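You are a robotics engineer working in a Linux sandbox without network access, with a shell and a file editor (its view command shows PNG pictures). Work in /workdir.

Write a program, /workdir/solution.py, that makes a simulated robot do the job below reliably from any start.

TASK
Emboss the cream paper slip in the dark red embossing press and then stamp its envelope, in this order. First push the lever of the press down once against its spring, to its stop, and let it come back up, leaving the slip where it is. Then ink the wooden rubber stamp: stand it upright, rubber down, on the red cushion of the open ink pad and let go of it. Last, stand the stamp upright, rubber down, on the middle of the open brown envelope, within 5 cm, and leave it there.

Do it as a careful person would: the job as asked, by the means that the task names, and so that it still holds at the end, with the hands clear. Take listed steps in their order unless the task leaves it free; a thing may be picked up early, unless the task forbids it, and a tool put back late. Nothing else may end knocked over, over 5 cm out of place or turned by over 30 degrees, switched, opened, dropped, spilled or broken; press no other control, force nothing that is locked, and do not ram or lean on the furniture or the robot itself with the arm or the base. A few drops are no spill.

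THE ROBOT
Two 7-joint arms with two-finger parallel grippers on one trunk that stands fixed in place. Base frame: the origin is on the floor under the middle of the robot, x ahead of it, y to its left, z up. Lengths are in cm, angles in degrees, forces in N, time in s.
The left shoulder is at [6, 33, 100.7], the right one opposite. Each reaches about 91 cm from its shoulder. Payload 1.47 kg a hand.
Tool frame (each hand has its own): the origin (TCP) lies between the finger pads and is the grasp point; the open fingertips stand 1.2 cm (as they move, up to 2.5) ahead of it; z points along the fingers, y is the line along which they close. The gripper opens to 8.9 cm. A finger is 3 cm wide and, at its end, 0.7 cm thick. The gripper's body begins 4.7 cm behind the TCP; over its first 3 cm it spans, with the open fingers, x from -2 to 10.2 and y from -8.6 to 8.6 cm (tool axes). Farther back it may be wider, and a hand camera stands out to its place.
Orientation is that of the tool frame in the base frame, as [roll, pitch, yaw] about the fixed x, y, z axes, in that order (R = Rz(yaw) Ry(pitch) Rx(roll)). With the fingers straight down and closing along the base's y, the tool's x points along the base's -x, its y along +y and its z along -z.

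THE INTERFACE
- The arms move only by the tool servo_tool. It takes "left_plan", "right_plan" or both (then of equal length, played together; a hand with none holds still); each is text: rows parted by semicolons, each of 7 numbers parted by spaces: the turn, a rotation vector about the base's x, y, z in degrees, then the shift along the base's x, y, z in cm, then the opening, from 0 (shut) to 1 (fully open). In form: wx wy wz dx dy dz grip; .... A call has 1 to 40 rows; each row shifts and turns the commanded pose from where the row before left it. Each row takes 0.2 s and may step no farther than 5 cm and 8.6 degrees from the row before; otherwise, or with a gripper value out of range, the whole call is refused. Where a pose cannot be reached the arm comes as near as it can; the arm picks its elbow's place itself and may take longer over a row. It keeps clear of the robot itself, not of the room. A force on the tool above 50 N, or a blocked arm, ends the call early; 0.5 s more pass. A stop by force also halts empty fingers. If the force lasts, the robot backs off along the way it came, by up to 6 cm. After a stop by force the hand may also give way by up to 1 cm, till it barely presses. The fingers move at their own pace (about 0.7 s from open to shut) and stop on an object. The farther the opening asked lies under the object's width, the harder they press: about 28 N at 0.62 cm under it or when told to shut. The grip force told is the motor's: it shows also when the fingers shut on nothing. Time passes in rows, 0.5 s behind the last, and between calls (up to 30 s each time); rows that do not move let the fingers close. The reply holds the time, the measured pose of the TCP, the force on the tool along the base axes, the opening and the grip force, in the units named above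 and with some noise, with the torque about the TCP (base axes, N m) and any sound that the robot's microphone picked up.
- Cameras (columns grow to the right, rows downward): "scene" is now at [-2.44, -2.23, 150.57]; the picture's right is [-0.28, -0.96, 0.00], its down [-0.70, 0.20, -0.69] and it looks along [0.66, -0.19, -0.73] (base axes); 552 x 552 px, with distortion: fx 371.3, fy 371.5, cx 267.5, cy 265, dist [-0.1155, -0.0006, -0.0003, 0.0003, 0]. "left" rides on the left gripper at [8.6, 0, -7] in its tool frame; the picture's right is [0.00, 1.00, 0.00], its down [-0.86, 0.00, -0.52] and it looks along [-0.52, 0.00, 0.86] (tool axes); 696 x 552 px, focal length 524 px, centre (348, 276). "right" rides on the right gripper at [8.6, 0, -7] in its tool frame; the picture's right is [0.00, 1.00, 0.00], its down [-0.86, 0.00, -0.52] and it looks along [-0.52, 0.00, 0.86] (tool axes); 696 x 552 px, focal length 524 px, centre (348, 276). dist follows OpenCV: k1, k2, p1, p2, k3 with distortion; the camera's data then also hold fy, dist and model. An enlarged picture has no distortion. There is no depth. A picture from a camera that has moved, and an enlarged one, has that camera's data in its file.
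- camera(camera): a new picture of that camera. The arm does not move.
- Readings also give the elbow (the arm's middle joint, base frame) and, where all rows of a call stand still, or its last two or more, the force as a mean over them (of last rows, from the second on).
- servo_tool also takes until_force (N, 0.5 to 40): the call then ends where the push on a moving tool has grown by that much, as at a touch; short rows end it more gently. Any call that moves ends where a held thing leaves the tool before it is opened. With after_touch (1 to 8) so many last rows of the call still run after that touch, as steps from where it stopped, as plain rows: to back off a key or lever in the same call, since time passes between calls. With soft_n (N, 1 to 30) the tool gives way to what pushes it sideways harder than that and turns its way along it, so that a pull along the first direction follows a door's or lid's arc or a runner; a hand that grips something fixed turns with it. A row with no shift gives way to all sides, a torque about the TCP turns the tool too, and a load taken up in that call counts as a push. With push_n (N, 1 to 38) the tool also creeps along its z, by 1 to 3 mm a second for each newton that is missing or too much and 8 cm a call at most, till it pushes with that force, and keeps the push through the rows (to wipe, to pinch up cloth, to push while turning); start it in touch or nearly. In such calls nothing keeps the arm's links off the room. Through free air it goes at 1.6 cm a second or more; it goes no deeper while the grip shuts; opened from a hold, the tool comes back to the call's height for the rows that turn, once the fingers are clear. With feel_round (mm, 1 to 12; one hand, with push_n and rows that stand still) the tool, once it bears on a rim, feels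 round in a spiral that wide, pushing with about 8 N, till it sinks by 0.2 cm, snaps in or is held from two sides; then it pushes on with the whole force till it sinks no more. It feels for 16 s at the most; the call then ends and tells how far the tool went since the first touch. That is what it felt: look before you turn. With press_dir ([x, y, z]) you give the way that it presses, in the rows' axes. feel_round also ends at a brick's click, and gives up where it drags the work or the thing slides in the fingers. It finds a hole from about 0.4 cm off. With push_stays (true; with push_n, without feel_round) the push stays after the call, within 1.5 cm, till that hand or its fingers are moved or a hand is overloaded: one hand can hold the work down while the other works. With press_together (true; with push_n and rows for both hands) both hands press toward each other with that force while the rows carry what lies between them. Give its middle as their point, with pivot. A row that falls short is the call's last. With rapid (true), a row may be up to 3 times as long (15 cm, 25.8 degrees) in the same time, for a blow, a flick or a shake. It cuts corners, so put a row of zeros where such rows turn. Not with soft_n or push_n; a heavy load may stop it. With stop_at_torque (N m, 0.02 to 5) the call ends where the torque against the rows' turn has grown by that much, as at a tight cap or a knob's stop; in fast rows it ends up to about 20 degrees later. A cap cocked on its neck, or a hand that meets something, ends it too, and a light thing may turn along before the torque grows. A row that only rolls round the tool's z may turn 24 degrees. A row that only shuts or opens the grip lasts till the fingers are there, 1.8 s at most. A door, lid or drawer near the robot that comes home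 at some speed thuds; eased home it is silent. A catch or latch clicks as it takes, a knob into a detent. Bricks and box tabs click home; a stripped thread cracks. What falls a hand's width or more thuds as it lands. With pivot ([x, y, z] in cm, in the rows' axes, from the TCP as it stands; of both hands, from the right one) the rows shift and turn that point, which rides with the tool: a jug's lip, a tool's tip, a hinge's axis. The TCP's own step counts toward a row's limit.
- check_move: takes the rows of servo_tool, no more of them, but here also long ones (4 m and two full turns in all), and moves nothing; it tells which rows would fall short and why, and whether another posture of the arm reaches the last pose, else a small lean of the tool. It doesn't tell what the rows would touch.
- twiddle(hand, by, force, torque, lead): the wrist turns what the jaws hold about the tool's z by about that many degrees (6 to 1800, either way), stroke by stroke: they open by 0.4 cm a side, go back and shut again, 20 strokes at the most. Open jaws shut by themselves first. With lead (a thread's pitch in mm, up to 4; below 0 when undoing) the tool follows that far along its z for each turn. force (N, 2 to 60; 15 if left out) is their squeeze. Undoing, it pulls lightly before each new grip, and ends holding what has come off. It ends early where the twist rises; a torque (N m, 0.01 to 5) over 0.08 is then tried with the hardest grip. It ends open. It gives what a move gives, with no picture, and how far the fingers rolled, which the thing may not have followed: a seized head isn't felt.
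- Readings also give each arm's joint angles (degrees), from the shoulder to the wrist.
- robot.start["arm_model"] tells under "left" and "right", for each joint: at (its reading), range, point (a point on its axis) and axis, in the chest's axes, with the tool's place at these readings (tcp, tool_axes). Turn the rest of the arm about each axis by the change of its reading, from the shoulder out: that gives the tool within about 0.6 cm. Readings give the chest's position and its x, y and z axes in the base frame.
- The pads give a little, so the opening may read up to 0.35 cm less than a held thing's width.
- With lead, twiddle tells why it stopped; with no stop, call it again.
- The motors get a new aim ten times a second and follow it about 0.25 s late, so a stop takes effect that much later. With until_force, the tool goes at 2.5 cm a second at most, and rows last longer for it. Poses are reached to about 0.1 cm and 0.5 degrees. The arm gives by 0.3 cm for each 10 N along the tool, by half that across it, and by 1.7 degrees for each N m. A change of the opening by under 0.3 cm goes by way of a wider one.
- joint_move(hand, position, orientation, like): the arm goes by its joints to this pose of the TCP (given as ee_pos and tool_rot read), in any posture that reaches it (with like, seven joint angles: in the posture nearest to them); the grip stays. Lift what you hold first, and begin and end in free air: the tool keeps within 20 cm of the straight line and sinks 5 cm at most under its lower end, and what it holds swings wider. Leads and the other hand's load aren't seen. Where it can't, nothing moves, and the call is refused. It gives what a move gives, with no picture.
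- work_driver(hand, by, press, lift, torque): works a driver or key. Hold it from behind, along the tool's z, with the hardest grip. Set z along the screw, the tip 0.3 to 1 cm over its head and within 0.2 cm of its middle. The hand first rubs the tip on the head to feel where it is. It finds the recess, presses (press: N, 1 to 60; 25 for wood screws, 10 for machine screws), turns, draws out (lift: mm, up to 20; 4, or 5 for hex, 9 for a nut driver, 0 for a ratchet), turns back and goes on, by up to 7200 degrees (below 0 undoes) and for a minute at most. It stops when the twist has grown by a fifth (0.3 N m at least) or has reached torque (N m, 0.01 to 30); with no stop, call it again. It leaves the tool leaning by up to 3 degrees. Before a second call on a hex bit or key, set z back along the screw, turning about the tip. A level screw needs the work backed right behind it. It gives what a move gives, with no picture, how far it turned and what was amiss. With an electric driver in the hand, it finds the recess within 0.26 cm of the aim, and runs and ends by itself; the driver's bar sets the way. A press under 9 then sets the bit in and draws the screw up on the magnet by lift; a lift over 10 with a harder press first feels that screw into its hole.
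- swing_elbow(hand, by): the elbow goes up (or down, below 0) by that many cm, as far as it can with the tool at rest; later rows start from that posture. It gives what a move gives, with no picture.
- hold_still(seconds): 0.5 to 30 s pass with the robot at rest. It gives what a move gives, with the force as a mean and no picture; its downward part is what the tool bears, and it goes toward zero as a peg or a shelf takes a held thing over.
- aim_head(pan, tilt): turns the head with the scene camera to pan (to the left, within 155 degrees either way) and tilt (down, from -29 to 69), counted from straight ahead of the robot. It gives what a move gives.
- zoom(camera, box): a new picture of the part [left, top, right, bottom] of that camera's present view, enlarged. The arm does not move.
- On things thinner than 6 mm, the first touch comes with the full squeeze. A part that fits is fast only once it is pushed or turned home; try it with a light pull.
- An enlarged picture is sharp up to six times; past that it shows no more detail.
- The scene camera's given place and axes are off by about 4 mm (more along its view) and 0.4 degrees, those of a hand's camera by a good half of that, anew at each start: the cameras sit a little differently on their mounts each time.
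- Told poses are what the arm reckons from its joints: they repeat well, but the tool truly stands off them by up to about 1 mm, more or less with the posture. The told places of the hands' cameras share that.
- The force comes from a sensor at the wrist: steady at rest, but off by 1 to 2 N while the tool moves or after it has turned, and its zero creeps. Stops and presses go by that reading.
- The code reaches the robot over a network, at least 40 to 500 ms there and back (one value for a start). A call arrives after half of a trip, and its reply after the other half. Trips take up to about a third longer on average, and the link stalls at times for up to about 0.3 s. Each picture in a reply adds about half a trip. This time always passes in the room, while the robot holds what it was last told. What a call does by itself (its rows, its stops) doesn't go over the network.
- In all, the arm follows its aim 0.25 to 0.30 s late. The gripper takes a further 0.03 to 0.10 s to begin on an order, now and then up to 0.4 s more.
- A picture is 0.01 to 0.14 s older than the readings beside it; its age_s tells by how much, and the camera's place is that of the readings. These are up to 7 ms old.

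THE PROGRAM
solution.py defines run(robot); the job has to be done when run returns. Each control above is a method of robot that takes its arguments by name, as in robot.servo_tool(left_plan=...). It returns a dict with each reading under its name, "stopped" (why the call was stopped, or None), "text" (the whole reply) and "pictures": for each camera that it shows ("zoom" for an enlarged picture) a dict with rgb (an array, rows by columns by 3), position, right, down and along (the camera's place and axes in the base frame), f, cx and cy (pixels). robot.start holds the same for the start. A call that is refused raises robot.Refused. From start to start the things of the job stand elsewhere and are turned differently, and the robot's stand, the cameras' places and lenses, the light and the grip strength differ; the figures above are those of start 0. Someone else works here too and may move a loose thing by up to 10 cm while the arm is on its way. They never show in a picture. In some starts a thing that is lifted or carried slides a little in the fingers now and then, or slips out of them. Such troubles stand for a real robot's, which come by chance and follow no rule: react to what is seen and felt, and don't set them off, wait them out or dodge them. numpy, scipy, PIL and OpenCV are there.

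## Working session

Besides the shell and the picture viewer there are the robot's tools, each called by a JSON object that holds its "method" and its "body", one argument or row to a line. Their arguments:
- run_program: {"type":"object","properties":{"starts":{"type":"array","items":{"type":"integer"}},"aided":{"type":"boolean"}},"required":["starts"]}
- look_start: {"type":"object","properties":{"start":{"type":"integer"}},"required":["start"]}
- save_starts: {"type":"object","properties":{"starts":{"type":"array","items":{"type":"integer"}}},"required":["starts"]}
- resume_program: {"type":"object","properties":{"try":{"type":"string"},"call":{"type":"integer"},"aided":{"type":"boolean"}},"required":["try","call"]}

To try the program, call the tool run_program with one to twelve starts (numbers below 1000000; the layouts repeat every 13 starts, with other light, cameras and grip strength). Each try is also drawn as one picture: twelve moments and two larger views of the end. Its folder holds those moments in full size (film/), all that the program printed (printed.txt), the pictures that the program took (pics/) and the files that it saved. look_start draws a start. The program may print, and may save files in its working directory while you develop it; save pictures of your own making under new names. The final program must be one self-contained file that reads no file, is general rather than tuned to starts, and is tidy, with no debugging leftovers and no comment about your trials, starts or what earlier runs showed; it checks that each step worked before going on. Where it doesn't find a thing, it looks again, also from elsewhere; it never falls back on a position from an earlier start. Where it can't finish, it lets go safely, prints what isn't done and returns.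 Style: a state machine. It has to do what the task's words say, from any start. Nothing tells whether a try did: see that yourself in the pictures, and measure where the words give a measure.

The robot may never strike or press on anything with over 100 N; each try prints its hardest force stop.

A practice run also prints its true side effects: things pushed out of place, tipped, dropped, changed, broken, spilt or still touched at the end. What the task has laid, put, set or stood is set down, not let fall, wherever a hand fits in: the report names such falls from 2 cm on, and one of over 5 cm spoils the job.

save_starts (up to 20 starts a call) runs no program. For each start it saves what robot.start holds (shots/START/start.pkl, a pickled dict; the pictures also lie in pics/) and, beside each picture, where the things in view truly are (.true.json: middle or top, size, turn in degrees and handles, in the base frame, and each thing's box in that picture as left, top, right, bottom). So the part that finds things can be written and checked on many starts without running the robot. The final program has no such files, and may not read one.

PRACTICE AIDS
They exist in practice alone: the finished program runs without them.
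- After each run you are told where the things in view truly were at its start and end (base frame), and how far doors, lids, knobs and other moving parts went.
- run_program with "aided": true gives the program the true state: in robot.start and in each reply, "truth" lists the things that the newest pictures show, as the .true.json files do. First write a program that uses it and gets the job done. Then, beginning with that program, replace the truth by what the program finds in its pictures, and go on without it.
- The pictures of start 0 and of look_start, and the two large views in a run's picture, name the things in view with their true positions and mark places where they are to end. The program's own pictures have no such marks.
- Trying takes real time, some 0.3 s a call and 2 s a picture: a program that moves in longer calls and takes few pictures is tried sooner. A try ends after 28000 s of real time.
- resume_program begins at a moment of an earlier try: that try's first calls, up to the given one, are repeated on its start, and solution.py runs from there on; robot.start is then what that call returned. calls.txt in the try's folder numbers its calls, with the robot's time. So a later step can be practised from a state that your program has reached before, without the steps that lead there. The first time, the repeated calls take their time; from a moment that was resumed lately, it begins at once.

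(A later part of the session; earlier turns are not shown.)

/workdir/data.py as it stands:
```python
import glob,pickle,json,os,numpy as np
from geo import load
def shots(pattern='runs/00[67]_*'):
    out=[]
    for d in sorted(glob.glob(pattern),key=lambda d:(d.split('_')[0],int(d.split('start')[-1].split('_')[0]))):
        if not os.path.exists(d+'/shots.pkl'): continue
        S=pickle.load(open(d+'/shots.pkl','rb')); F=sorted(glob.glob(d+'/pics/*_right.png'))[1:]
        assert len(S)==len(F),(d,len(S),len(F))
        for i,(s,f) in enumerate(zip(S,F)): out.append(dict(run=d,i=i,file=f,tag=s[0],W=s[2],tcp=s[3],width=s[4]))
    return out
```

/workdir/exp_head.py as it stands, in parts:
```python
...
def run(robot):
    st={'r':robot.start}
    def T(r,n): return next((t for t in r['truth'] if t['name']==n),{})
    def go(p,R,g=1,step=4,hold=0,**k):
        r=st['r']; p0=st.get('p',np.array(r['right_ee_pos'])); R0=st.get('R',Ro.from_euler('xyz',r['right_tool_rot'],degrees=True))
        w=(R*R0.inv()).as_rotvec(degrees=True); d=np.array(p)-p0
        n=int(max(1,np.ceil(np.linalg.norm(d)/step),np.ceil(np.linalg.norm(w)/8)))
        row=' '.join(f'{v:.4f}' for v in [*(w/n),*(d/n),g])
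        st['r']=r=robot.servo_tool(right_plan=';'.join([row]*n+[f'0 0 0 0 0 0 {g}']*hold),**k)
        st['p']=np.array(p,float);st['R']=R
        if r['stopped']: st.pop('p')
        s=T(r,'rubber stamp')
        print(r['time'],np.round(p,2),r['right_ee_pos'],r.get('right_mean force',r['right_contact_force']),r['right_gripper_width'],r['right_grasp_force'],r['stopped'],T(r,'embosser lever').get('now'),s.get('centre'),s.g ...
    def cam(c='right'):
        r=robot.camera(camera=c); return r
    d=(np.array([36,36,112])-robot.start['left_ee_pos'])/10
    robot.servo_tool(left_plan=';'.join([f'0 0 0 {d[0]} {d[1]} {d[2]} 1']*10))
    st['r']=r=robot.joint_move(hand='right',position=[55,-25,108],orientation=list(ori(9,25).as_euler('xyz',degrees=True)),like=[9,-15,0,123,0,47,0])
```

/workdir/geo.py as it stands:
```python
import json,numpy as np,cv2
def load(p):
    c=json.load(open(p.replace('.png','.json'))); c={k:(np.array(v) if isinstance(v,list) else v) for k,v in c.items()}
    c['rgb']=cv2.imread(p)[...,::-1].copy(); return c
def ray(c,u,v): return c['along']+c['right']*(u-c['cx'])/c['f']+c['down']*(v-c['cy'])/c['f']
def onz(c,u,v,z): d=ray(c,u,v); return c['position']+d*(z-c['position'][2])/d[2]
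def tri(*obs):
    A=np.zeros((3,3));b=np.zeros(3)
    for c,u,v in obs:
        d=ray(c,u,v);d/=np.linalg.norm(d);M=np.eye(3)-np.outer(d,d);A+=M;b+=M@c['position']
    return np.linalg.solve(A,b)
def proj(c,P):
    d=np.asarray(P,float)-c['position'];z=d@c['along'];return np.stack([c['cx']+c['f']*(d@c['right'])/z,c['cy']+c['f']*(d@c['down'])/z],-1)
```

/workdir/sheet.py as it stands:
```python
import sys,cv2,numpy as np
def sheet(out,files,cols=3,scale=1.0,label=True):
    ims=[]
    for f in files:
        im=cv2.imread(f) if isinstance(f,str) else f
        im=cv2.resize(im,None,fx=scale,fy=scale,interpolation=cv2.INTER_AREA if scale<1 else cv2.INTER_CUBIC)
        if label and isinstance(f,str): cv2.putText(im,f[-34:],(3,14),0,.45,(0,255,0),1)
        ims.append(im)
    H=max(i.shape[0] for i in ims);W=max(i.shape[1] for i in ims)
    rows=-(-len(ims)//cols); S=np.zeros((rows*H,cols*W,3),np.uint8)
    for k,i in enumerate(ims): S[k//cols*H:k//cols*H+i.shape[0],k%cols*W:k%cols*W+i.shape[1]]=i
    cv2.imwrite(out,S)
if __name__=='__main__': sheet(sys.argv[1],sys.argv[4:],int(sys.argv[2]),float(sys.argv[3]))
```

```bash
cd /workdir; cat > vis.py <<'E'
from dataclasses import dataclass
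from functools import cached_property
from itertools import combinations, product

import cv2
import numpy as np
from scipy.ndimage import map_coordinates
from scipy.optimize import minimize
from scipy.spatial import cKDTree
from scipy.spatial.transform import Rotation

UP = np.array([0.0, 0.0, 1.0])


# ---------------------------------------------------------------- geometry

def yawed(degrees):
    return Rotation.from_euler("z", degrees, degrees=True)


def half_turn(degrees):
    """The same direction of a line, between -90 and 90 degrees."""
    return (degrees + 90.0) % 180.0 - 90.0


def at_height(point, z):
    return np.array([point[0], point[1], z])


def level_distance(a, b):
    return float(np.hypot(a[0] - b[0], a[1] - b[1]))


def rectangle(length, width, z=0.0):
    return np.array([(i * length / 2, j * width / 2, z) for i, j in ((1, 1), (-1, 1), (-1, -1), (1, -1))])


def ring(radius, z=0.0, count=24):
    angles = np.linspace(0.0, 2 * np.pi, count, endpoint=False)
    return np.c_[radius * np.cos(angles), radius * np.sin(angles), np.full(count, z)]


def hull(points):
    return cv2.convexHull(np.float32(points))[:, 0].astype(float)


def along_outline(polygon, count):
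    """Evenly spread points on a counter-clockwise polygon, with their outward normals."""
    sides = np.roll(polygon, -1, axis=0) - polygon
    lengths = np.linalg.norm(sides, axis=1)
    ends = np.cumsum(lengths)
    places = (np.arange(count) + 0.5) / count * ends[-1]
    side = np.searchsorted(ends, places)
    direction = sides[side] / lengths[side, None]
    normals = np.zeros_like(direction)
    normals[:, 0], normals[:, 1] = direction[:, 1], -direction[:, 0]
    return polygon[side] + direction * (places - ends[side] + lengths[side])[:, None], normals


def beyond(polygon, points):
    """How far each point lies outside a convex counter-clockwise polygon (below 0: inside)."""
    sides = np.roll(polygon[:, :2], -1, axis=0) - polygon[:, :2]
    normals = np.c_[sides[:, 1], -sides[:, 0]] / np.linalg.norm(sides, axis=1)[:, None]
    return (points[:, :2] @ normals.T - (polygon[:, :2] * normals).sum(axis=1)).max(axis=1)


@dataclass
class Pose:
    position: np.ndarray
    rotation: Rotation

    def apply(self, points):
        return self.position + self.rotation.apply(points)

    @property
    def yaw(self):
        x, y, _ = self.rotation.apply([1, 0, 0])
        return float(np.degrees(np.arctan2(y, x)))

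    @property
    def tilt(self):
        return float(np.degrees(np.arccos(np.clip(self.rotation.apply(UP)[2], -1, 1))))


# ---------------------------------------------------------------- the things, each in its own frame

@dataclass(frozen=True)
class Colour:
    hue: float
    spread: float
    saturation: tuple
    value: tuple


@dataclass(frozen=True)
class Face:
    """The top of a flat thing: its outline, its height over the table and how it looks."""
    outline: np.ndarray
    height: float
    colour: Colour
    smooth: bool = False


TAN = Colour(31, 11, (0.25, 0.78), (0.25, 1.0))
CUSHION = Face(rectangle(9.9, 6.1), 1.15, Colour(-4, 12, (0.45, 0.9), (0.45, 1.0)))
PRESS = Face(rectangle(23.0, 12.4), 1.2, Colour(-14, 27, (0.1, 0.65), (0.12, 0.8)))
SLIP = Face(rectangle(11.0, 5.8), 1.2, Colour(45, 20, (0.08, 0.42), (0.5, 1.0)))
PADDLE = Face(rectangle(4.8, 3.4), 13.8, Colour(0, 180, (0.0, 0.25), (0.05, 0.5)))
ENVELOPE = Face(np.array([(-6.5, 8, 0), (-6.5, -8, 0), (5.5, -8, 0), (12.5, 0, 0), (5.5, 8, 0)], float),
                0.1, TAN, smooth=True)

KNOB_HEIGHT = 6.1
KNOB_RADIUS = 1.55
KNOB = np.vstack([ring(r, z) for r, z in ((0.72, -3.1), (1.56, -0.4), (1.52, 0.5), (1.0, 1.2), (0.2, 1.7))])
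BLOCK = np.vstack([corner + ring(0.3, z, 8) for corner in rectangle(5.5, 2.5) for z in (-5.7, -4.7)])
RUBBER = rectangle(5.8, 2.8, -KNOB_HEIGHT)
WOOD_SPOTS = np.vstack([ring(0.5, 0.5, 5), ring(1.05, 0.3, 11)] +
                       [rectangle(length, width, -4.6) for length in (3.4, 4.2, 5.0) for width in (0.7, 2.0)])


# ---------------------------------------------------------------- seeing

def pixels_of(picture, points):
    rays = np.asarray(points, float) - picture["position"]
    depth = np.maximum(rays @ picture["along"], 1e-3)
    return np.stack([picture["cx"] + picture["f"] * (rays @ picture["right"]) / depth,
                     picture["cy"] + picture["f"] * (rays @ picture["down"]) / depth], axis=-1) - 0.5


def unhidden(picture, tool, opening):
    """The mask of the pixels of a hand's picture that its own fingers leave free."""
    mask = np.ones(picture["rgb"].shape[:2], np.uint8)
    inner = opening / 2 - 0.05
    tip = 2.6 - 1.2 * (opening / 8.9) ** 2
    for side in (-1, 1):
        finger = [(x, side * y, z) for x in (-1.7, 1.7)
                  for y, z in ((inner, tip), (inner + 1.1, tip), (inner + 6.5, -4.0), (inner, -4.0))]
        cv2.fillConvexPoly(mask, np.int32(hull(pixels_of(picture, tool.apply(finger)))), 0)
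    return mask


def sample(image, pixels):
    return map_coordinates(image, pixels.T[::-1], order=1)


class TopView:
    """A picture redrawn on the level plane through `centre`; columns run along x, rows along y."""

    def __init__(self, picture, centre, reach, cell=0.1):
        self.eye = picture["position"]
        self.cell = cell
        self.corner = np.asarray(centre, float) - [reach, reach, 0]
        steps = np.arange(int(2 * reach / cell) + 1)
        source = np.float32(pixels_of(picture, self.points(np.stack(np.meshgrid(steps, steps), axis=-1))))
        shrink = cell * picture["f"] / np.linalg.norm(self.eye - centre)
        rgb = cv2.GaussianBlur(np.float32(picture["rgb"]) / 255, (0, 0), max(0.6, 0.4 * shrink))
        self.rgb = cv2.remap(rgb, source, None, cv2.INTER_LINEAR, borderMode=cv2.BORDER_REPLICATE)
        self.seen = np.float32(cv2.remap(picture["unhidden"], source, None, cv2.INTER_NEAREST))

    def points(self, pixels):
        return self.corner + self.cell * np.asarray(pixels) @ np.eye(2, 3)

    def pixels(self, points):
        rays = points - self.eye
        on_plane = self.eye + rays * (self.corner[2] - self.eye[2]) / rays[:, 2:]
        return (on_plane - self.corner)[:, :2] / self.cell

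    def blur(self, image, size):
        return cv2.GaussianBlur(image, (0, 0), size / self.cell)

    def coloured(self, colour):
        hue, saturation, value = cv2.split(cv2.cvtColor(self.blur(self.rgb, 0.07), cv2.COLOR_RGB2HSV))
        return self.seen * ((np.abs((hue - colour.hue + 180) % 360 - 180) <= colour.spread)
                            & (saturation >= colour.saturation[0]) & (saturation <= colour.saturation[1])
                            & (value >= colour.value[0]) & (value <= colour.value[1] + 1e-3))

    @cached_property
    def gradients(self):
        """The relative change of brightness per cm: its square, and its doubled angle as cosine and sine parts."""
        logs = np.log(self.blur(self.rgb, 0.06) + 0.08)
        dy, dx = np.gradient(logs, self.cell, axis=(0, 1))
        return (dx * dx + dy * dy).mean(axis=2), (dx * dx - dy * dy).mean(axis=2), (2 * dx * dy).mean(axis=2)

    @cached_property
    def edges(self):
        """The direction of the edges as a doubled angle, weighted from 0 (no edge) to 1 (a clear one)."""
        square, cosine, sine = self.gradients
        return self.seen * cosine / (square + EDGE_C), self.seen * sine / (square + EDGE_C)

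    @cached_property
    def smooth(self):
        """1 on a plain surface, 0 on a patterned one."""
        return np.clip(2.0 - self.blur(np.sqrt(self.gradients[0]), 0.15) / SM_C, 0, 1)

    @cached_property
    def wood(self):
        return self.blur(self.coloured(TAN), 0.1) * self.smooth

    @cached_property
    def pattern(self):
        logs = np.log(self.rgb.mean(axis=2) + 0.08)
        return self.blur(logs, 0.15) - self.blur(logs, 0.8)

EDGE_C=0.1
SM_C=0.55

def table_height(pictures, centre):
    """The height of the plane on which two pictures from different places agree, or None."""
    def agreement(z, cell):
        a, b = (TopView(picture, at_height(centre, z), 22, cell) for picture in pictures)
        a, b = (np.tanh(8 * view.pattern) * a.seen * b.seen for view in (a, b))
        return (a * b).sum() / np.sqrt((a * a).sum() * (b * b).sum() + 1.0)

    eye = min(picture["position"][2] for picture in pictures)
    rough = max(eye - np.geomspace(25, 70, 60), key=lambda z: agreement(z, 0.4))
    score, z = max((agreement(z, 0.2), z) for z in rough + np.arange(-0.8, 0.85, 0.1))
    return (z if score > 0.3 else None), score


def face_mask(view, face):
    return view.coloured(face.colour) * (view.smooth if face.smooth else 1)


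def face_match(view, mask, face, pose):
    """How well the face's colour ends at its outline (0 to 1), and how much of that outline is in sight."""
    points, normals = along_outline(pose.apply(face.outline), 80)
    inner, outer = (view.pixels(np.vstack([points + side * gap * normals for gap in (0.15, 0.4, 0.7)]))
                    for side in (-1, 1))
    seen = sample(view.seen, inner) * sample(view.seen, outer)
    return ((sample(mask, inner) - sample(mask, outer)) * seen).sum() / max(seen.sum(), 60), seen.mean()


def best_fit(score, steps):
    """The numbers near zero that give the highest score, and that score."""
    simplex = np.vstack([np.zeros(len(steps)), np.eye(len(steps))])
    fit = minimize(lambda x: -score(x * steps), simplex[0], method="Nelder-Mead",
                   options={"initial_simplex": simplex, "xatol": 0.03, "fatol": 1e-3})
    return fit.x * steps, -fit.fun


def slid(pose, change):
    return Pose(pose.position + [change[0], change[1], 0], yawed(change[2]) * pose.rotation)


def fit_face(picture, face, guess):
    """The pose of a face that lies close to the guess, or None."""
    view = TopView(picture, guess.position, np.linalg.norm(face.outline, axis=1).max() + 3)
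    mask = view.blur(face_mask(view, face), 0.12)
    change, score = best_fit(lambda x: face_match(view, mask, face, slid(guess, x))[0], [0.4, 0.4, 3.0])
    pose = slid(guess, change)
    return pose, score, face_match(view, mask, face, pose)[1]


def find_face(picture, face, table):
    """The pose of a face anywhere in the picture, or None."""
    view = TopView(picture, *in_sight(picture, table + face.height), cell=0.15)
    cell = 3 * view.cell
    mask = view.blur(face_mask(view, face), 0.2)[::3, ::3]
    half = int(np.linalg.norm(face.outline, axis=1).max() / cell) + 4
    steps = cell * np.arange(-half, half + 1)
    grid = np.stack(np.meshgrid(steps, steps), axis=-1)
    guesses = []
    for yaw in range(0, 360, 6):
        out = beyond(yawed(yaw).apply(face.outline), grid.reshape(-1, 2)).reshape(grid.shape[:2])
        inner, outer = (out < 0) & (out > -2.5), (out > 0) & (out < 1.2)
        _, score, _, place = cv2.minMaxLoc(cv2.filter2D(mask, -1, inner / inner.sum() - outer / outer.sum(),
                                                        borderType=cv2.BORDER_CONSTANT))
        guesses.append((score, place, yaw))
    _, place, yaw = max(guesses)
    return fit_face(picture, face, Pose(view.points(3 * np.array(place)), yawed(yaw)))


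def in_sight(picture, z):
    """The middle and the reach of what a picture shows of a level plane."""
    depth = (z - picture["position"][2]) / picture["along"][2]
    return picture["position"] + depth * picture["along"], 1.15 * depth * picture["cx"] / picture["f"]


def stamp_match(view, pose):
    """How well the outlines of the knob and the block, and plain wood within them, show at this pose."""
    knob = hull(view.pixels(pose.apply(KNOB)))
    block = hull(view.pixels(pose.apply(BLOCK)))
    scores = []
    for outline, count in ((knob, 40), (block, 70)):
        points, normals = along_outline(outline, count)
        weight = np.ones(count) if outline is knob else np.clip(beyond(knob, points) * view.cell / 0.2, 0, 1)
        x, y = normals.T
        edge = sample(view.edges[0], points) * (x * x - y * y) + sample(view.edges[1], points) * 2 * x * y
        scores.append((edge * weight).sum() / ((sample(view.seen, points) * weight).sum() + 4))
    spots = view.pixels(pose.apply(WOOD_SPOTS))
    weight = np.clip(np.abs(beyond(knob, spots)) * view.cell / 0.4, 0, 1) ** 2
    scores.append((sample(view.wood, spots) * weight).sum() / ((sample(view.seen, spots) * weight).sum() + 2))
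    return np.array(scores)


def find_stamp(picture, floor, near=None):
    """The pose of the stamp standing upright at the height `floor`, or None."""
    z = floor + KNOB_HEIGHT
    view = TopView(picture, *(in_sight(picture, z) if near is None else (at_height(near, z), 7.0)), cell=0.08)
    steps = view.cell * np.arange(-24, 25)
    x, y = np.meshgrid(steps, steps)
    radius, angle = np.hypot(x, y), np.arctan2(y, x)
    rim = np.exp(-0.5 * ((radius - KNOB_RADIUS - 0.04) / 0.08) ** 2)
    rim /= rim.sum()
    disc = (radius < 1.1) / (radius < 1.1).sum()
    roundness = sum(cv2.filter2D(edge, -1, rim * wave(2 * angle)) for edge, wave in zip(view.edges, (np.cos, np.sin)))
    knobs = roundness * cv2.filter2D(view.wood, -1, disc)
    fits = []
    for _ in range(3):
        place = cv2.minMaxLoc(knobs)[3]
        cv2.circle(knobs, place, 8, 0, -1)
        guess = max((Pose(view.points(place), yawed(yaw)) for yaw in range(-90, 90, 5)),
                    key=lambda pose: stamp_match(view, pose).mean())
        change, score = best_fit(lambda x: stamp_match(view, slid(guess, x)).mean(), [0.15, 0.15, 3.0])
        fits.append((score, slid(guess, change)))
    fits.sort(key=lambda fit: -fit[0])
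    return fits, stamp_match(view, fits[0][1]), view
E
cat > t_face.py <<'E'
from data import *; import vis as V, time, collections, cv2
from scipy.spatial.transform import Rotation as Ro
def pic(d):
    c=load(d['file']); Ct=np.array([[0,1,0],[-.8548,0,-.519],[-.519,0,.8548]]).T
    R=Ro.from_matrix(np.c_[c['right'],c['down'],c['along']]@Ct.T)
    c['tool']=V.Pose(c['position']-R.apply([8.6,0,-7.07]),R)
    c['unhidden']=V.unhidden(c,c['tool'],d['width']); return c
np.set_printoptions(precision=2,suppress=True,linewidth=160)
if __name__=='__main__':
  D=shots(); St=collections.defaultdict(list)
  for k,d in enumerate(D):
    W=d['W']; o=W['embosser lever']['pivot'][1]+10
    if d['i']==0:
        t=time.time(); z,s=V.table_height([pic(d),pic(D[k+1])],[68,-22,0]); St['table'].append((z,s,time.time()-t))
    if d['i'] in(1,2,5,19):
        c=pic(d)
        for n,f,p in [('cush',V.CUSHION,W['ink pad']['centre']),('press',V.PRESS,(65,-10+o)),('slip',V.SLIP,(64.2,-10+o)),('env',V.ENVELOPE,(80.8,-34+o))]:
            if d['i']==2 and n in('cush','env'): continue
            t=time.time(); P,s,v=V.find_face(c,f,75); St[n,d['i']].append((*(P.position[:2]-p[:2]),V.half_turn(P.yaw),s,v,time.time()-t))
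        if d['i']==2:
            for n,x in(('paddle',60.5),('wrong',69.5)):
                P,s,v=V.fit_face(c,V.PADDLE,V.Pose(np.array([x,-10+o,88.8]),V.yawed(0))); St[n].append((P.position[0]-x,P.position[1]+10-o,P.yaw,s,v))
  for n,v in St.items(): print(n,*np.percentile(v,[0,50,100],axis=0).T)
E
python3 t_face.py
cat > t_stamp.py <<'E'
from t_face import *
D=shots(); St=collections.defaultdict(list)
for d in D:
    if d['i'] not in(1,6,7,8,9,12,14,18,19): continue
    S=d['W']['rubber stamp']; c=pic(d); t=time.time()
    fits,sc,view=V.find_stamp(c,S['foot_top_z'][0]); P=fits[0][1]
    other=max([s for s,p in fits if V.level_distance(p.position,S['centre'])>.8]+[0])
    St[d['i'],d['tag']].append((*(P.position[:2]-S['centre'][:2]),V.half_turn(P.yaw-S['yaw']),fits[0][0],*sc,other))
for n,v in St.items(): print(n,*np.percentile(v,[0,50,100],axis=0).T)
print(time.time()-t)
E
python3 t_stamp.py
```

```text
table [74.11 74.59 75.09] [0.72 0.75 0.81] [0.84 1.14 1.55]
('cush', 1) [-0.25 -0.03  0.53] [-0.74 -0.09  0.39] [-1.07 -0.07  0.4 ] [0.77 0.84 0.89] [1. 1. 1.] [0.12 0.15 0.21]
('press', 1) [-0.3  -0.09  0.48] [-0.68 -0.07  0.34] [-0.66 -0.05  0.59] [0.71 0.84 0.88] [0.73 0.83 1.  ] [0.16 0.21 0.28]
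('slip', 1) [-0.33 -0.04  0.51] [-0.64  0.02  0.43] [-0.32  0.03  0.63] [0.57 0.63 0.67] [0.68 1.   1.  ] [0.12 0.16 0.21]
('env', 1) [-0.23 -0.01  0.33] [-0.45  0.19  0.64] [-0.1   0.31  0.85] [0.53 0.73 0.86] [1. 1. 1.] [0.18 0.24 0.32]
('press', 2) [-0.24 -0.04  0.36] [-0.49 -0.05  0.36] [-0.46  0.    0.36] [0.82 0.87 0.88] [1. 1. 1.] [0.13 0.16 0.22]
('slip', 2) [-0.21 -0.01 13.51] [-20.7   -0.11   0.33] [-72.     0.02  49.31] [0.19 0.58 0.61] [0.51 1.   1.  ] [0.09 0.12 0.16]
paddle [-0.41 -0.21  0.17] [-0.42 -0.08  0.31] [-0.53  0.11  1.55] [0.67 0.78 0.84] [1. 1. 1.]
wrong [-0.63 -0.38 -0.09] [-0.84  0.63  1.25] [-11.35  -1.15   7.49] [0.06 0.12 0.25] [1. 1. 1.]
('cush', 5) [-0.33 -0.    0.54] [-0.66 -0.16  0.35] [-0.65 -0.07  0.06] [0.73 0.83 0.89] [1. 1. 1.] [0.12 0.14 0.19]
('press', 5) [-0.24 -0.05  0.49] [-0.6  -0.11  0.32] [-0.76 -0.    0.35] [0.72 0.85 0.89] [0.72 0.79 1.  ] [0.15 0.19 0.27]
('slip', 5) [-0.28 -0.    0.47] [-23.12  -0.06   0.37] [-89.75   0.15   0.71] [0.47 0.63 0.71] [0.89 0.99 1.  ] [0.12 0.14 0.21]
('env', 5) [-0.26  0.02  0.3 ] [-0.48  0.14  0.51] [-0.33  0.25  0.92] [0.55 0.76 0.87] [1. 1. 1.] [0.17 0.2  0.31]
('cush', 19) [-0.22 -0.03  0.56] [-0.77 -0.11  0.45] [-1.04 -0.08  0.07] [0.77 0.82 0.88] [1. 1. 1.] [0.12 0.13 0.19]
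('press', 19) [-0.31 -0.08  0.51] [-0.66 -0.08  0.39] [-0.67 -0.02  0.35] [0.71 0.85 0.88] [0.71 0.79 1.  ] [0.16 0.17 0.27]
('slip', 19) [-0.39 -0.04  0.49] [-22.98  -0.02   0.45] [-89.85   0.14   0.74] [0.46 0.62 0.72] [0.91 0.99 1.  ] [0.12 0.14 0.21]
('env', 19) [-0.18 -0.07  0.35] [-0.49  0.18  0.54] [-0.54  0.24  0.73] [0.49 0.77 0.86] [1. 1. 1.] [0.17 0.2  0.3 ]
(1, 'survey') [-0.21 -0.01  5.35] [-2.   -0.03  0.36] [-3.32  0.02  9.79] [0.51 0.71 0.78] [0.19 0.59 0.71] [0.39 0.62 0.73] [0.79 0.94 0.95] [0.33 0.45 0.51]
(6, 'over') [-0.18 -0.    0.4 ] [-0.47 -0.07  0.36] [-2.52 -0.58  1.45] [0.64 0.71 0.75] [0.45 0.6  0.67] [0.47 0.6  0.71] [0.86 0.93 0.94] [0.33 0.4  0.44]
(7, 'hover') [-0.2   0.01  0.42] [-0.49 -0.09  0.3 ] [-3.47  0.52  2.94] [0.66 0.72 0.78] [0.5  0.61 0.72] [0.51 0.62 0.77] [0.82 0.93 0.95] [0.33 0.38 0.51]
(8, 'near') [-0.21 -0.02  0.38] [-0.53 -0.08  0.3 ] [-8.68 -0.46  6.29] [0.56 0.66 0.71] [0.43 0.54 0.6 ] [0.39 0.6  0.71] [0.81 0.87 0.92] [0.35 0.4  0.51]
(9, 'at') [-0.24 -0.01  0.27] [-0.5  -0.12  0.33] [-3.53  0.33  4.41] [0.56 0.67 0.71] [0.41 0.52 0.61] [0.36 0.61 0.75] [0.76 0.87 0.93] [0.   0.41 0.46]
(12, 'placed') [-0.19  0.01  0.44] [-0.43 -0.02  0.26] [-0.46 -0.01  0.6 ] [0.75 0.81 0.86] [0.57 0.67 0.78] [0.82 0.84 0.87] [0.77 0.93 0.95] [0.   0.39 0.44]
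(14, 'near') [-0.18  0.02  0.45] [-0.37 -0.03  0.26] [-0.91 -0.18  0.86] [0.77 0.8  0.82] [0.62 0.68 0.76] [0.79 0.82 0.84] [0.76 0.9  0.92] [0.   0.41 0.48]
(18, 'placed') [-0.15  0.03  0.38] [-0.46 -0.01  0.35] [-5.18 -0.32  5.63] [0.62 0.7  0.75] [0.49 0.55 0.68] [0.56 0.65 0.73] [0.71 0.91 0.95] [0.27 0.46 0.49]
(19, 'survey') [-0.18  0.03  0.31] [-0.6  -0.05  0.32] [-7.43 -1.31 10.28] [0.6  0.68 0.73] [0.43 0.57 0.63] [0.35 0.57 0.74] [0.81 0.94 0.95] [0.41 0.44 0.47]
0.33417367935180664
```

```bash
cd /workdir; cat > t_f.py <<'E'
from t_face import *
D=shots(); runs=sorted({d['run'] for d in D}); ims=[]
for r in runs:
    P=[pic(d) for d in D if d['run']==r and d['width']>8.8]
    print(r[-7:],P[0]['f'],P[0]['cx'],P[0]['cy'],end=' | ')
    if r[-6:] in('start1','start4'):
        m=np.mean([p['rgb'] for p in P],axis=0)[340:,:,::-1]
        m=(255*(m/255)**.6).astype(np.uint8); m=cv2.resize(m,None,fx=2,fy=2,interpolation=cv2.INTER_CUBIC)
        cs,_=cv2.findContours(cv2.resize(P[0]['unhidden'][340:],None,fx=2,fy=2),cv2.RETR_LIST,cv2.CHAIN_APPROX_SIMPLE); cv2.drawContours(m,cs,-1,(0,255,0),1); ims.append(m)
d=[d for d in D if d['i']==10][0]; p=pic(d); m=p['rgb'][...,::-1].copy(); cs,_=cv2.findContours(p['unhidden'],cv2.RETR_LIST,cv2.CHAIN_APPROX_SIMPLE); cv2.drawContours(m,cs,-1,(0,255,0),1)
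d=[d for d in D if d['i']==10][5]; p=pic(d)
ims.append(np.hstack([m[250:],p['rgb'][250:,:,::-1]]))
cv2.imwrite('v/a.png',np.vstack(ims))
E
python3 t_f.py
```

```text
_start1 523.8 348.0 276.0 | _start2 523.8 348.0 276.0 | _start3 523.8 348.0 276.0 | _start4 523.8 348.0 276.0 | _start5 523.8 348.0 276.0 | _start6 523.8 348.0 276.0 | start10 523.8 348.0 276.0 | start11 523.8 348.0 276.0 | start12 523.8 348.0 276.0 | start13 523.8 348.0 276.0 | start14 523.8 348.0 276.0 | start15 523.8 348.0 276.0 | start16 523.8 348.0 276.0 | start17 523.8 348.0 276.0 | start18 523.8 348.0 276.0 | _start7 523.8 348.0 276.0 | _start8 523.8 348.0 276.0 | _start9 523.8 348.0 276.0 | 
```

View /workdir/v/a.png

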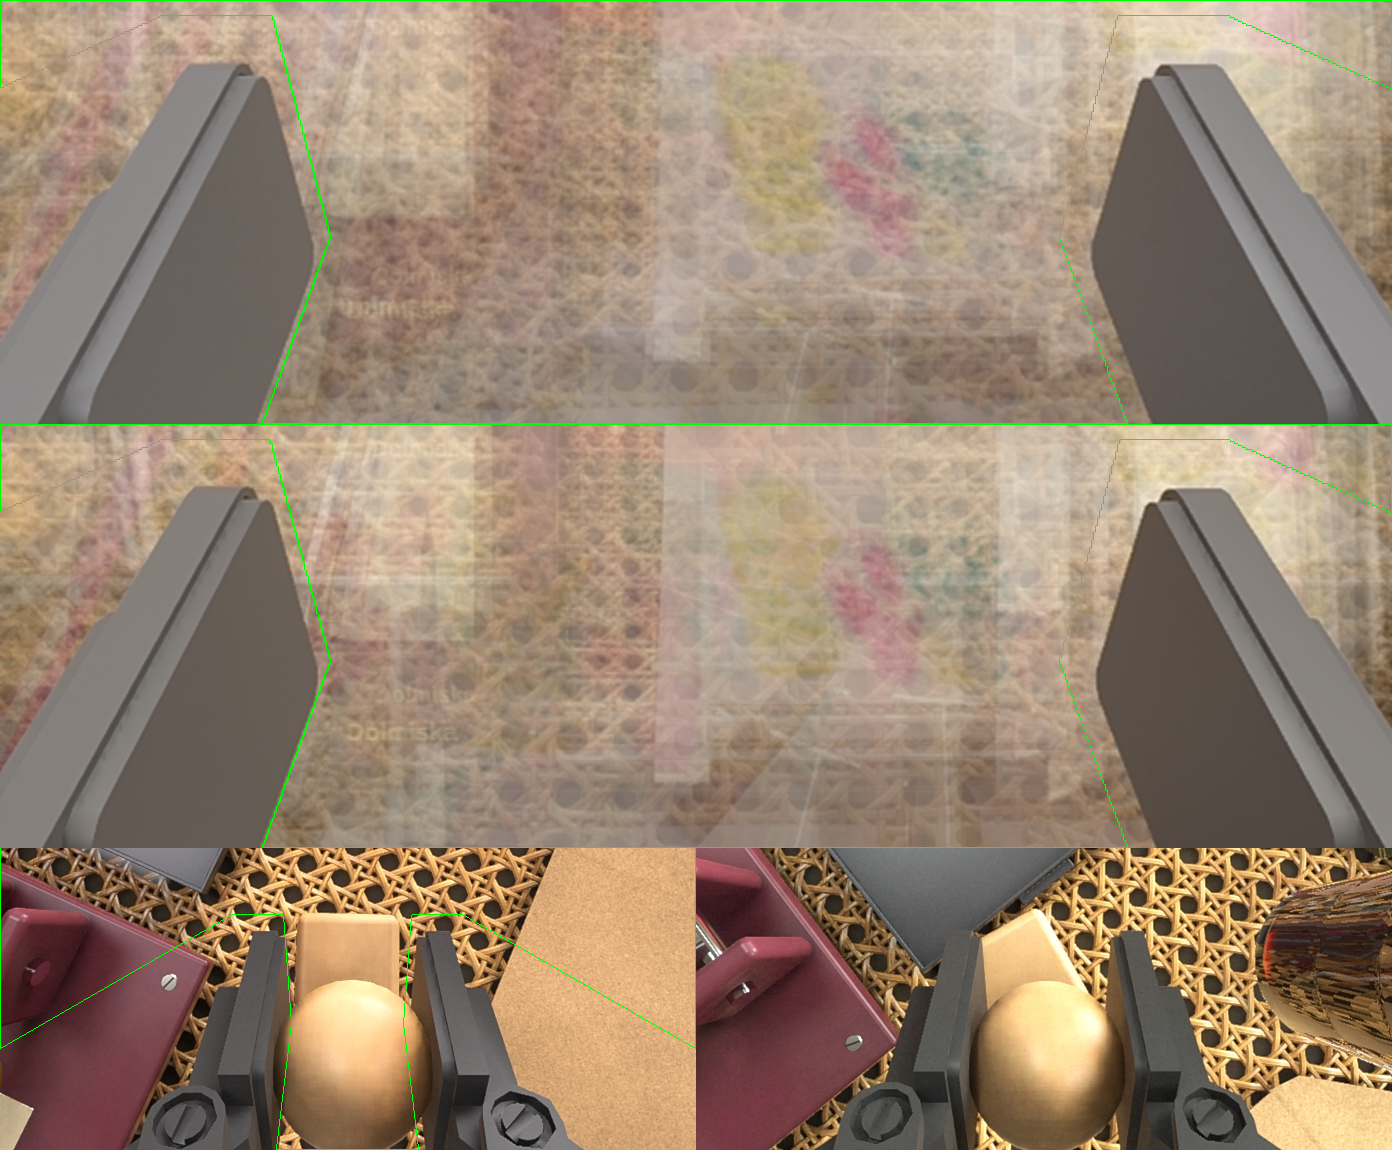

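```bash
cd /workdir; cat > t_f2.py <<'E'
from t_face import *
from geo import ray
D=shots(); runs=sorted({d['run'] for d in D})
c=pic(D[0])
def bp(u,v,y=None,x=None):
    R=c['tool'].rotation.inv(); o=R.apply(c['position']-c['tool'].position); d=R.apply(ray(c,u-3.5,v))
    return o+d*((y-o[1])/d[1] if y else (x-o[0])/d[0])
for u,v in[(134,380),(157,462),(125,552)]: print(bp(u,v,y=-4.43))
for u,v in[(54,434),(93,374),(122,372)]: print(bp(u,v,x=1.55))
OUT=np.array([bp(54,434,x=1.55),bp(94,372,x=1.55),bp(122,372,x=1.55),bp(135,381,y=-4.43),bp(158,465,y=-4.43),bp(133,530,y=-4.43)]); print(OUT.round(2).tolist())
def seat(P):
    grey=cv2.GaussianBlur(np.log(np.mean([p['rgb'] for p in P],axis=(0,3))+10),(0,0),1.5)
    p=P[0]; pts=np.vstack([np.linspace(a,b,14)[1:-1] for a,b in zip(OUT,OUT[1:])]); nxt=pts+1e-3*np.repeat(np.diff(OUT,axis=0),12,axis=0)
    A=np.vstack([p['tool'].apply(pts*[1,s,1]) for s in(1,-1)]); B=np.vstack([p['tool'].apply(nxt*[1,s,1]) for s in(1,-1)])
    t=V.pixels_of(p,B)-V.pixels_of(p,A); t/=np.linalg.norm(t,axis=1)[:,None]; n=np.c_[t[:,1],-t[:,0]]*np.repeat([1,-1],len(pts))[:,None]
    ax=np.array([p['right'],p['down'],p['along']])
    def score(x):
        q=V.pixels_of(p,A-x@ax); return np.tanh(4*(V.sample(grey,q+2*n)-V.sample(grey,q-2*n))).mean()
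    g=np.arange(-.8,.81,.08)
    r=max((np.array([a,b,k]) for a in g for b in g for k in(-.4,0,.4)),key=score)
    x,s=V.best_fit(lambda x:score(r+x),[.05,.05,.15]); return r+x,s
for r in runs:
    R=[d for d in D if d['run']==r]
    x,s=seat([pic(R[i]) for i in(1,2)]); x2,s2=seat([pic(d) for d in R if d['width']>8.8])
    out=[]
    for i in(7,8):
        d=R[i];p=pic(d);S=d['W']['rubber stamp']; p['position']=p['position']+x@np.array([p['right'],p['down'],p['along']])
        out.append(V.find_stamp(p,75,S['centre'])[0][0][1].position[:2]-S['centre'][:2])
    print(r[-7:],x,round(s,2),x2-x,*out)
E
python3 t_f2.py
```

```text
[ 1.25 -4.43  0.95]
[-1.21 -4.43  0.93]
[-1.33 -4.43 -1.11]
[ 1.55 -5.15 -0.73]
[ 1.55 -5.12  0.8 ]
[ 1.55 -4.57  0.86]
[[1.55, -5.15, -0.73], [1.55, -5.13, 0.86], [1.55, -4.57, 0.86], [1.2, -4.43, 0.98], [-1.32, -4.43, 0.93], [-1.31, -4.43, -0.67]]
_start1 [-0.1  -0.   -0.02] 0.58 [ 0.02 -0.01 -0.01] [-0.15  0.02] [-0.09  0.14]
_start2 [-0.25 -0.02 -0.37] 0.47 [0.09 0.03 0.19] [0.08 0.08] [0.03 0.09]
_start3 [-0.08  0.15 -0.24] 0.72 [ 0.01  0.01 -0.02] [-0.06  0.01] [-0.05 -0.01]
_start4 [-0.34 -0.08 -0.5 ] 0.58 [0.22 0.07 0.49] [-0.02  0.24] [-0.15  0.14]
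_start5 [-0.08  0.26 -0.04] 0.7 [ 0.   -0.02 -0.01] [-0.08 -0.07] [-0.14 -0.08]
_start6 [-0.07 -0.03 -0.11] 0.57 [ 0.01  0.   -0.06] [-0.1  -0.13] [-0.06 -0.06]
start10 [-0.43  0.12  0.37] 0.52 [-0.   -0.   -0.01] [-0.01 -0.02] [-0.05 -0.02]
start11 [0.33 0.06 0.04] 0.72 [-0.   -0.02 -0.02] [-0.03  0.02] [-0.06  0.02]
start12 [ 0.22 -0.13 -0.2 ] 0.62 [ 0.01  0.   -0.01] [ 0.08 -0.03] [ 0.03 -0.07]
start13 [0.07 0.07 0.22] 0.67 [ 0.01 -0.01 -0.03] [-0.07  0.02] [-0.08  0.01]
start14 [ 0.04 -0.04  0.31] 0.67 [ 0.02 -0.01 -0.07] [-0.1   0.05] [-0.11 -0.01]
start15 [-0.19  0.33 -0.38] 0.86 [ 0.   -0.   -0.02] [-0.02 -0.04] [-0.05 -0.07]
start16 [-0.09  0.1  -0.37] 0.78 [ 0.01 -0.01 -0.03] [-0.13  0.09] [-0.08  0.04]
start17 [-0.36  0.18 -0.06] 0.62 [ 0.01 -0.   -0.03] [-0.01 -0.12] [-0.08 -0.05]
start18 [-0.07 -0.23 -0.33] 0.58 [0.21 0.13 0.43] [0.21 0.01] [0.08 0.02]
_start7 [-0.32  0.13 -0.49] 0.55 [0.2  0.14 0.39] [0.26 0.05] [0.15 0.07]
_start8 [-0.09  0.12 -0.5 ] 0.56 [0.22 0.07 0.52] [0.25 0.1 ] [0.09 0.13]
_start9 [ 0.    0.04 -0.26] 0.78 [-0.   -0.02 -0.03] [-0.07 -0.07] [-0.09 -0.03]
```

```bash
cd /workdir; python3 - <<'E'
s=open('vis.py').read()
s=s.replace("""    inner = opening / 2 - 0.05
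    tip = 2.6 - 1.2 * (opening / 8.9) ** 2
    for side in (-1, 1):
        finger = [(x, side * y, z) for x in (-1.7, 1.7)
                  for y, z in ((inner, tip), (inner + 1.1, tip), (inner + 6.5, -4.0), (inner, -4.0))]""","""    inner = opening / 2
    tip = 2.25 - 1.2 * (opening / 8.9) ** 2
    for side in (-1, 1):
        finger = [(x, side * y, z) for x in (-1.5, 1.7)
                  for y, z in ((inner, tip), (inner + 1.0, tip), (inner + 2.5, -4.0), (inner, -4.0))]""")
open('vis.py','w').write(s)
s=open('t_f2.py').read()
open('t_f2.py','w').write(s[:s.index('for r in runs:')].replace('print(','(')) 
E
cat > t_held.py <<'E'
from t_f2 import *
from sheet import sheet
ims=[];E=[]
for r in runs:
    R=[d for d in D if d['run']==r]
    x,s=seat([pic(d) for d in R if d['width']>8.8])
    def P(i):
        p=pic(R[i]); p['position']=p['position']+x@np.array([p['right'],p['down'],p['along']]); p['unhidden']=V.unhidden(p,p['tool'],R[i]['width']); return p
    for i0,i1 in((9,11),(15,17)):
        p0,p1=P(i0),P(i1); S0=R[i0]['W']['rubber stamp'];S=R[i1]['W']['rubber stamp']
        dR=p1['tool'].rotation*p0['tool'].rotation.inv()
        g=V.Pose(p1['tool'].position+dR.apply(S0['handles'][0]-p0['tool'].position),dR*V.yawed(S0['yaw']))
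        view=V.TopView(p1,g.position-[0,0,3],6,.06); T=p1['tool'].rotation
        mk=lambda x:V.Pose(g.position+T.apply([x[0],0,x[1]]),Ro.from_rotvec(x[2:],degrees=True)*g.rotation)
        sc=lambda x:V.stamp_match(view,mk(x)).mean()-1.5e-4*(x[2:]**2).sum()-3e-4*x[4]**2-.02*(x[:2]**2).sum()
        t=time.time()
        k=max((np.array([a,b,0,0,0.]) for a in np.arange(-1,.6,.15) for b in np.arange(-.3,1.6,.3)),key=sc)
        k=max((k+[0,0,a,b,0] for a in range(-18,19,2) for b in range(-18,19,2)),key=sc)
        c,s=V.best_fit(lambda x:sc(k+x),[.1,.2,1,1,2]); f=mk(k+c)
        true=(np.array(S['centre'])-S['handles'][0])[:2]*6.1/2.2
        foot=f.apply([0,0,-6.1]); end=np.array(R[i1+1]['W']['rubber stamp']['centre'])
        E.append((V.level_distance(foot,end),V.level_distance(g.position,end)))
        print(r[-7:],'tilt',S['tilt'],round(f.tilt,1),'dz %.1f %.1f'%(S['handles'][0][2]-g.position[2],f.position[2]-g.position[2]),'foot err %.2f naive %.2f'%E[-1],'relyaw %d'%V.half_turn(g.yaw-p1['tool'].yaw),V.stamp_match(view,f))
print(np.mean(E,0),time.time()-t)
E
python3 t_held.py
```

```text
_start1 tilt 1 3.1 dz 0.0 -1.0 foot err 0.15 naive 0.13 relyaw -1 [0.54 0.85 0.92]
_start1 tilt 1 0.6 dz 0.1 0.4 foot err 0.13 naive 0.14 relyaw -11 [0.69 0.67 0.8 ]
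_start2 tilt 0 1.5 dz 0.0 0.3 foot err 0.14 naive 0.05 relyaw -64 [0.58 0.77 0.68]
_start2 tilt 0 1.4 dz 0.0 0.1 foot err 0.08 naive 0.06 relyaw -44 [0.67 0.69 0.79]
_start3 tilt 0 0.6 dz 0.1 0.3 foot err 0.12 naive 0.09 relyaw -69 [0.59 0.75 0.68]
_start3 tilt 0 0.3 dz 0.0 0.2 foot err 0.18 naive 0.16 relyaw -50 [0.69 0.6  0.7 ]
_start4 tilt 0 3.0 dz -0.0 -1.4 foot err 0.13 naive 0.14 relyaw 10 [0.63 0.86 0.83]
_start4 tilt 1 2.1 dz -0.1 -0.1 foot err 0.43 naive 0.05 relyaw -4 [0.63 0.65 0.77]
_start5 tilt 9 15.8 dz 0.2 -0.4 foot err 0.35 naive 1.27 relyaw -66 [0.66 0.58 0.73]
_start5 tilt 5 6.5 dz 0.0 -0.5 foot err 0.21 naive 0.44 relyaw -44 [0.67 0.4  0.7 ]
_start6 tilt 0 2.1 dz 0.0 0.3 foot err 0.16 naive 0.12 relyaw 28 [0.63 0.79 0.76]
_start6 tilt 6 5.6 dz -0.6 -0.4 foot err 0.06 naive 0.58 relyaw 14 [0.7  0.71 0.73]
start10 tilt 0 0.2 dz -0.0 0.4 foot err 0.04 naive 0.05 relyaw -48 [0.63 0.77 0.73]
start10 tilt 0 4.9 dz 0.1 0.4 foot err 0.53 naive 0.07 relyaw -32 [0.55 0.6  0.71]
start11 tilt 0 8.4 dz 0.0 -0.0 foot err 0.73 naive 0.13 relyaw -66 [0.46 0.73 0.77]
start11 tilt 0 3.8 dz 0.1 -0.0 foot err 0.57 naive 0.15 relyaw -47 [0.53 0.41 0.79]
start12 tilt 2 2.6 dz -0.0 -0.9 foot err 0.14 naive 0.26 relyaw 17 [0.48 0.8  0.91]
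start12 tilt 0 0.6 dz 0.1 -1.2 foot err 0.20 naive 0.08 relyaw 0 [0.58 0.56 0.92]
start13 tilt 1 1.6 dz 0.0 0.0 foot err 0.15 naive 0.10 relyaw 0 [0.62 0.84 0.89]
start13 tilt 1 1.6 dz -0.0 0.2 foot err 0.16 naive 0.09 relyaw -10 [0.56 0.68 0.83]
start14 tilt 1 2.6 dz 0.0 -0.1 foot err 0.18 naive 0.19 relyaw -1 [0.67 0.83 0.92]
start14 tilt 0 0.4 dz 0.1 0.3 foot err 0.07 naive 0.09 relyaw -11 [0.58 0.7  0.88]
start15 tilt 0 7.8 dz -0.1 0.0 foot err 0.74 naive 0.14 relyaw -64 [0.59 0.76 0.81]
start15 tilt 0 3.4 dz 0.1 -0.4 foot err 0.56 naive 0.22 relyaw -44 [0.57 0.62 0.75]
start16 tilt 0 9.5 dz 0.0 -0.2 foot err 0.85 naive 0.08 relyaw -70 [0.58 0.74 0.82]
start16 tilt 5 2.5 dz 0.1 -0.9 foot err 0.69 naive 0.37 relyaw -50 [0.6  0.59 0.74]
start17 tilt 5 3.2 dz 0.0 0.1 foot err 0.10 naive 0.37 relyaw 9 [0.57 0.8  0.83]
start17 tilt 3 2.0 dz -0.0 -0.0 foot err 0.11 naive 0.23 relyaw -5 [0.69 0.58 0.77]
start18 tilt 0 4.2 dz 0.1 -1.6 foot err 0.38 naive 0.08 relyaw -66 [0.63 0.78 0.84]
start18 tilt 0 6.6 dz 0.1 -0.0 foot err 0.85 naive 0.19 relyaw -45 [0.63 0.47 0.79]
_start7 tilt 1 2.3 dz 0.0 0.1 foot err 0.11 naive 0.08 relyaw -10 [0.73 0.81 0.77]
_start7 tilt 0 1.9 dz 0.0 0.0 foot err 0.04 naive 0.14 relyaw -10 [0.74 0.69 0.79]
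_start8 tilt 5 3.9 dz -0.1 -0.1 foot err 0.17 naive 0.40 relyaw -53 [0.62 0.73 0.67]
_start8 tilt 5 3.5 dz -0.3 -0.0 foot err 0.45 naive 0.71 relyaw -33 [0.72 0.7  0.65]
_start9 tilt 5 4.7 dz -0.0 0.2 foot err 0.07 naive 0.37 relyaw -62 [0.49 0.77 0.67]
_start9 tilt 9 8.9 dz 0.0 -0.9 foot err 0.07 naive 0.85 relyaw -42 [0.6  0.53 0.78]
[0.28 0.24] 0.1935136318206787
```

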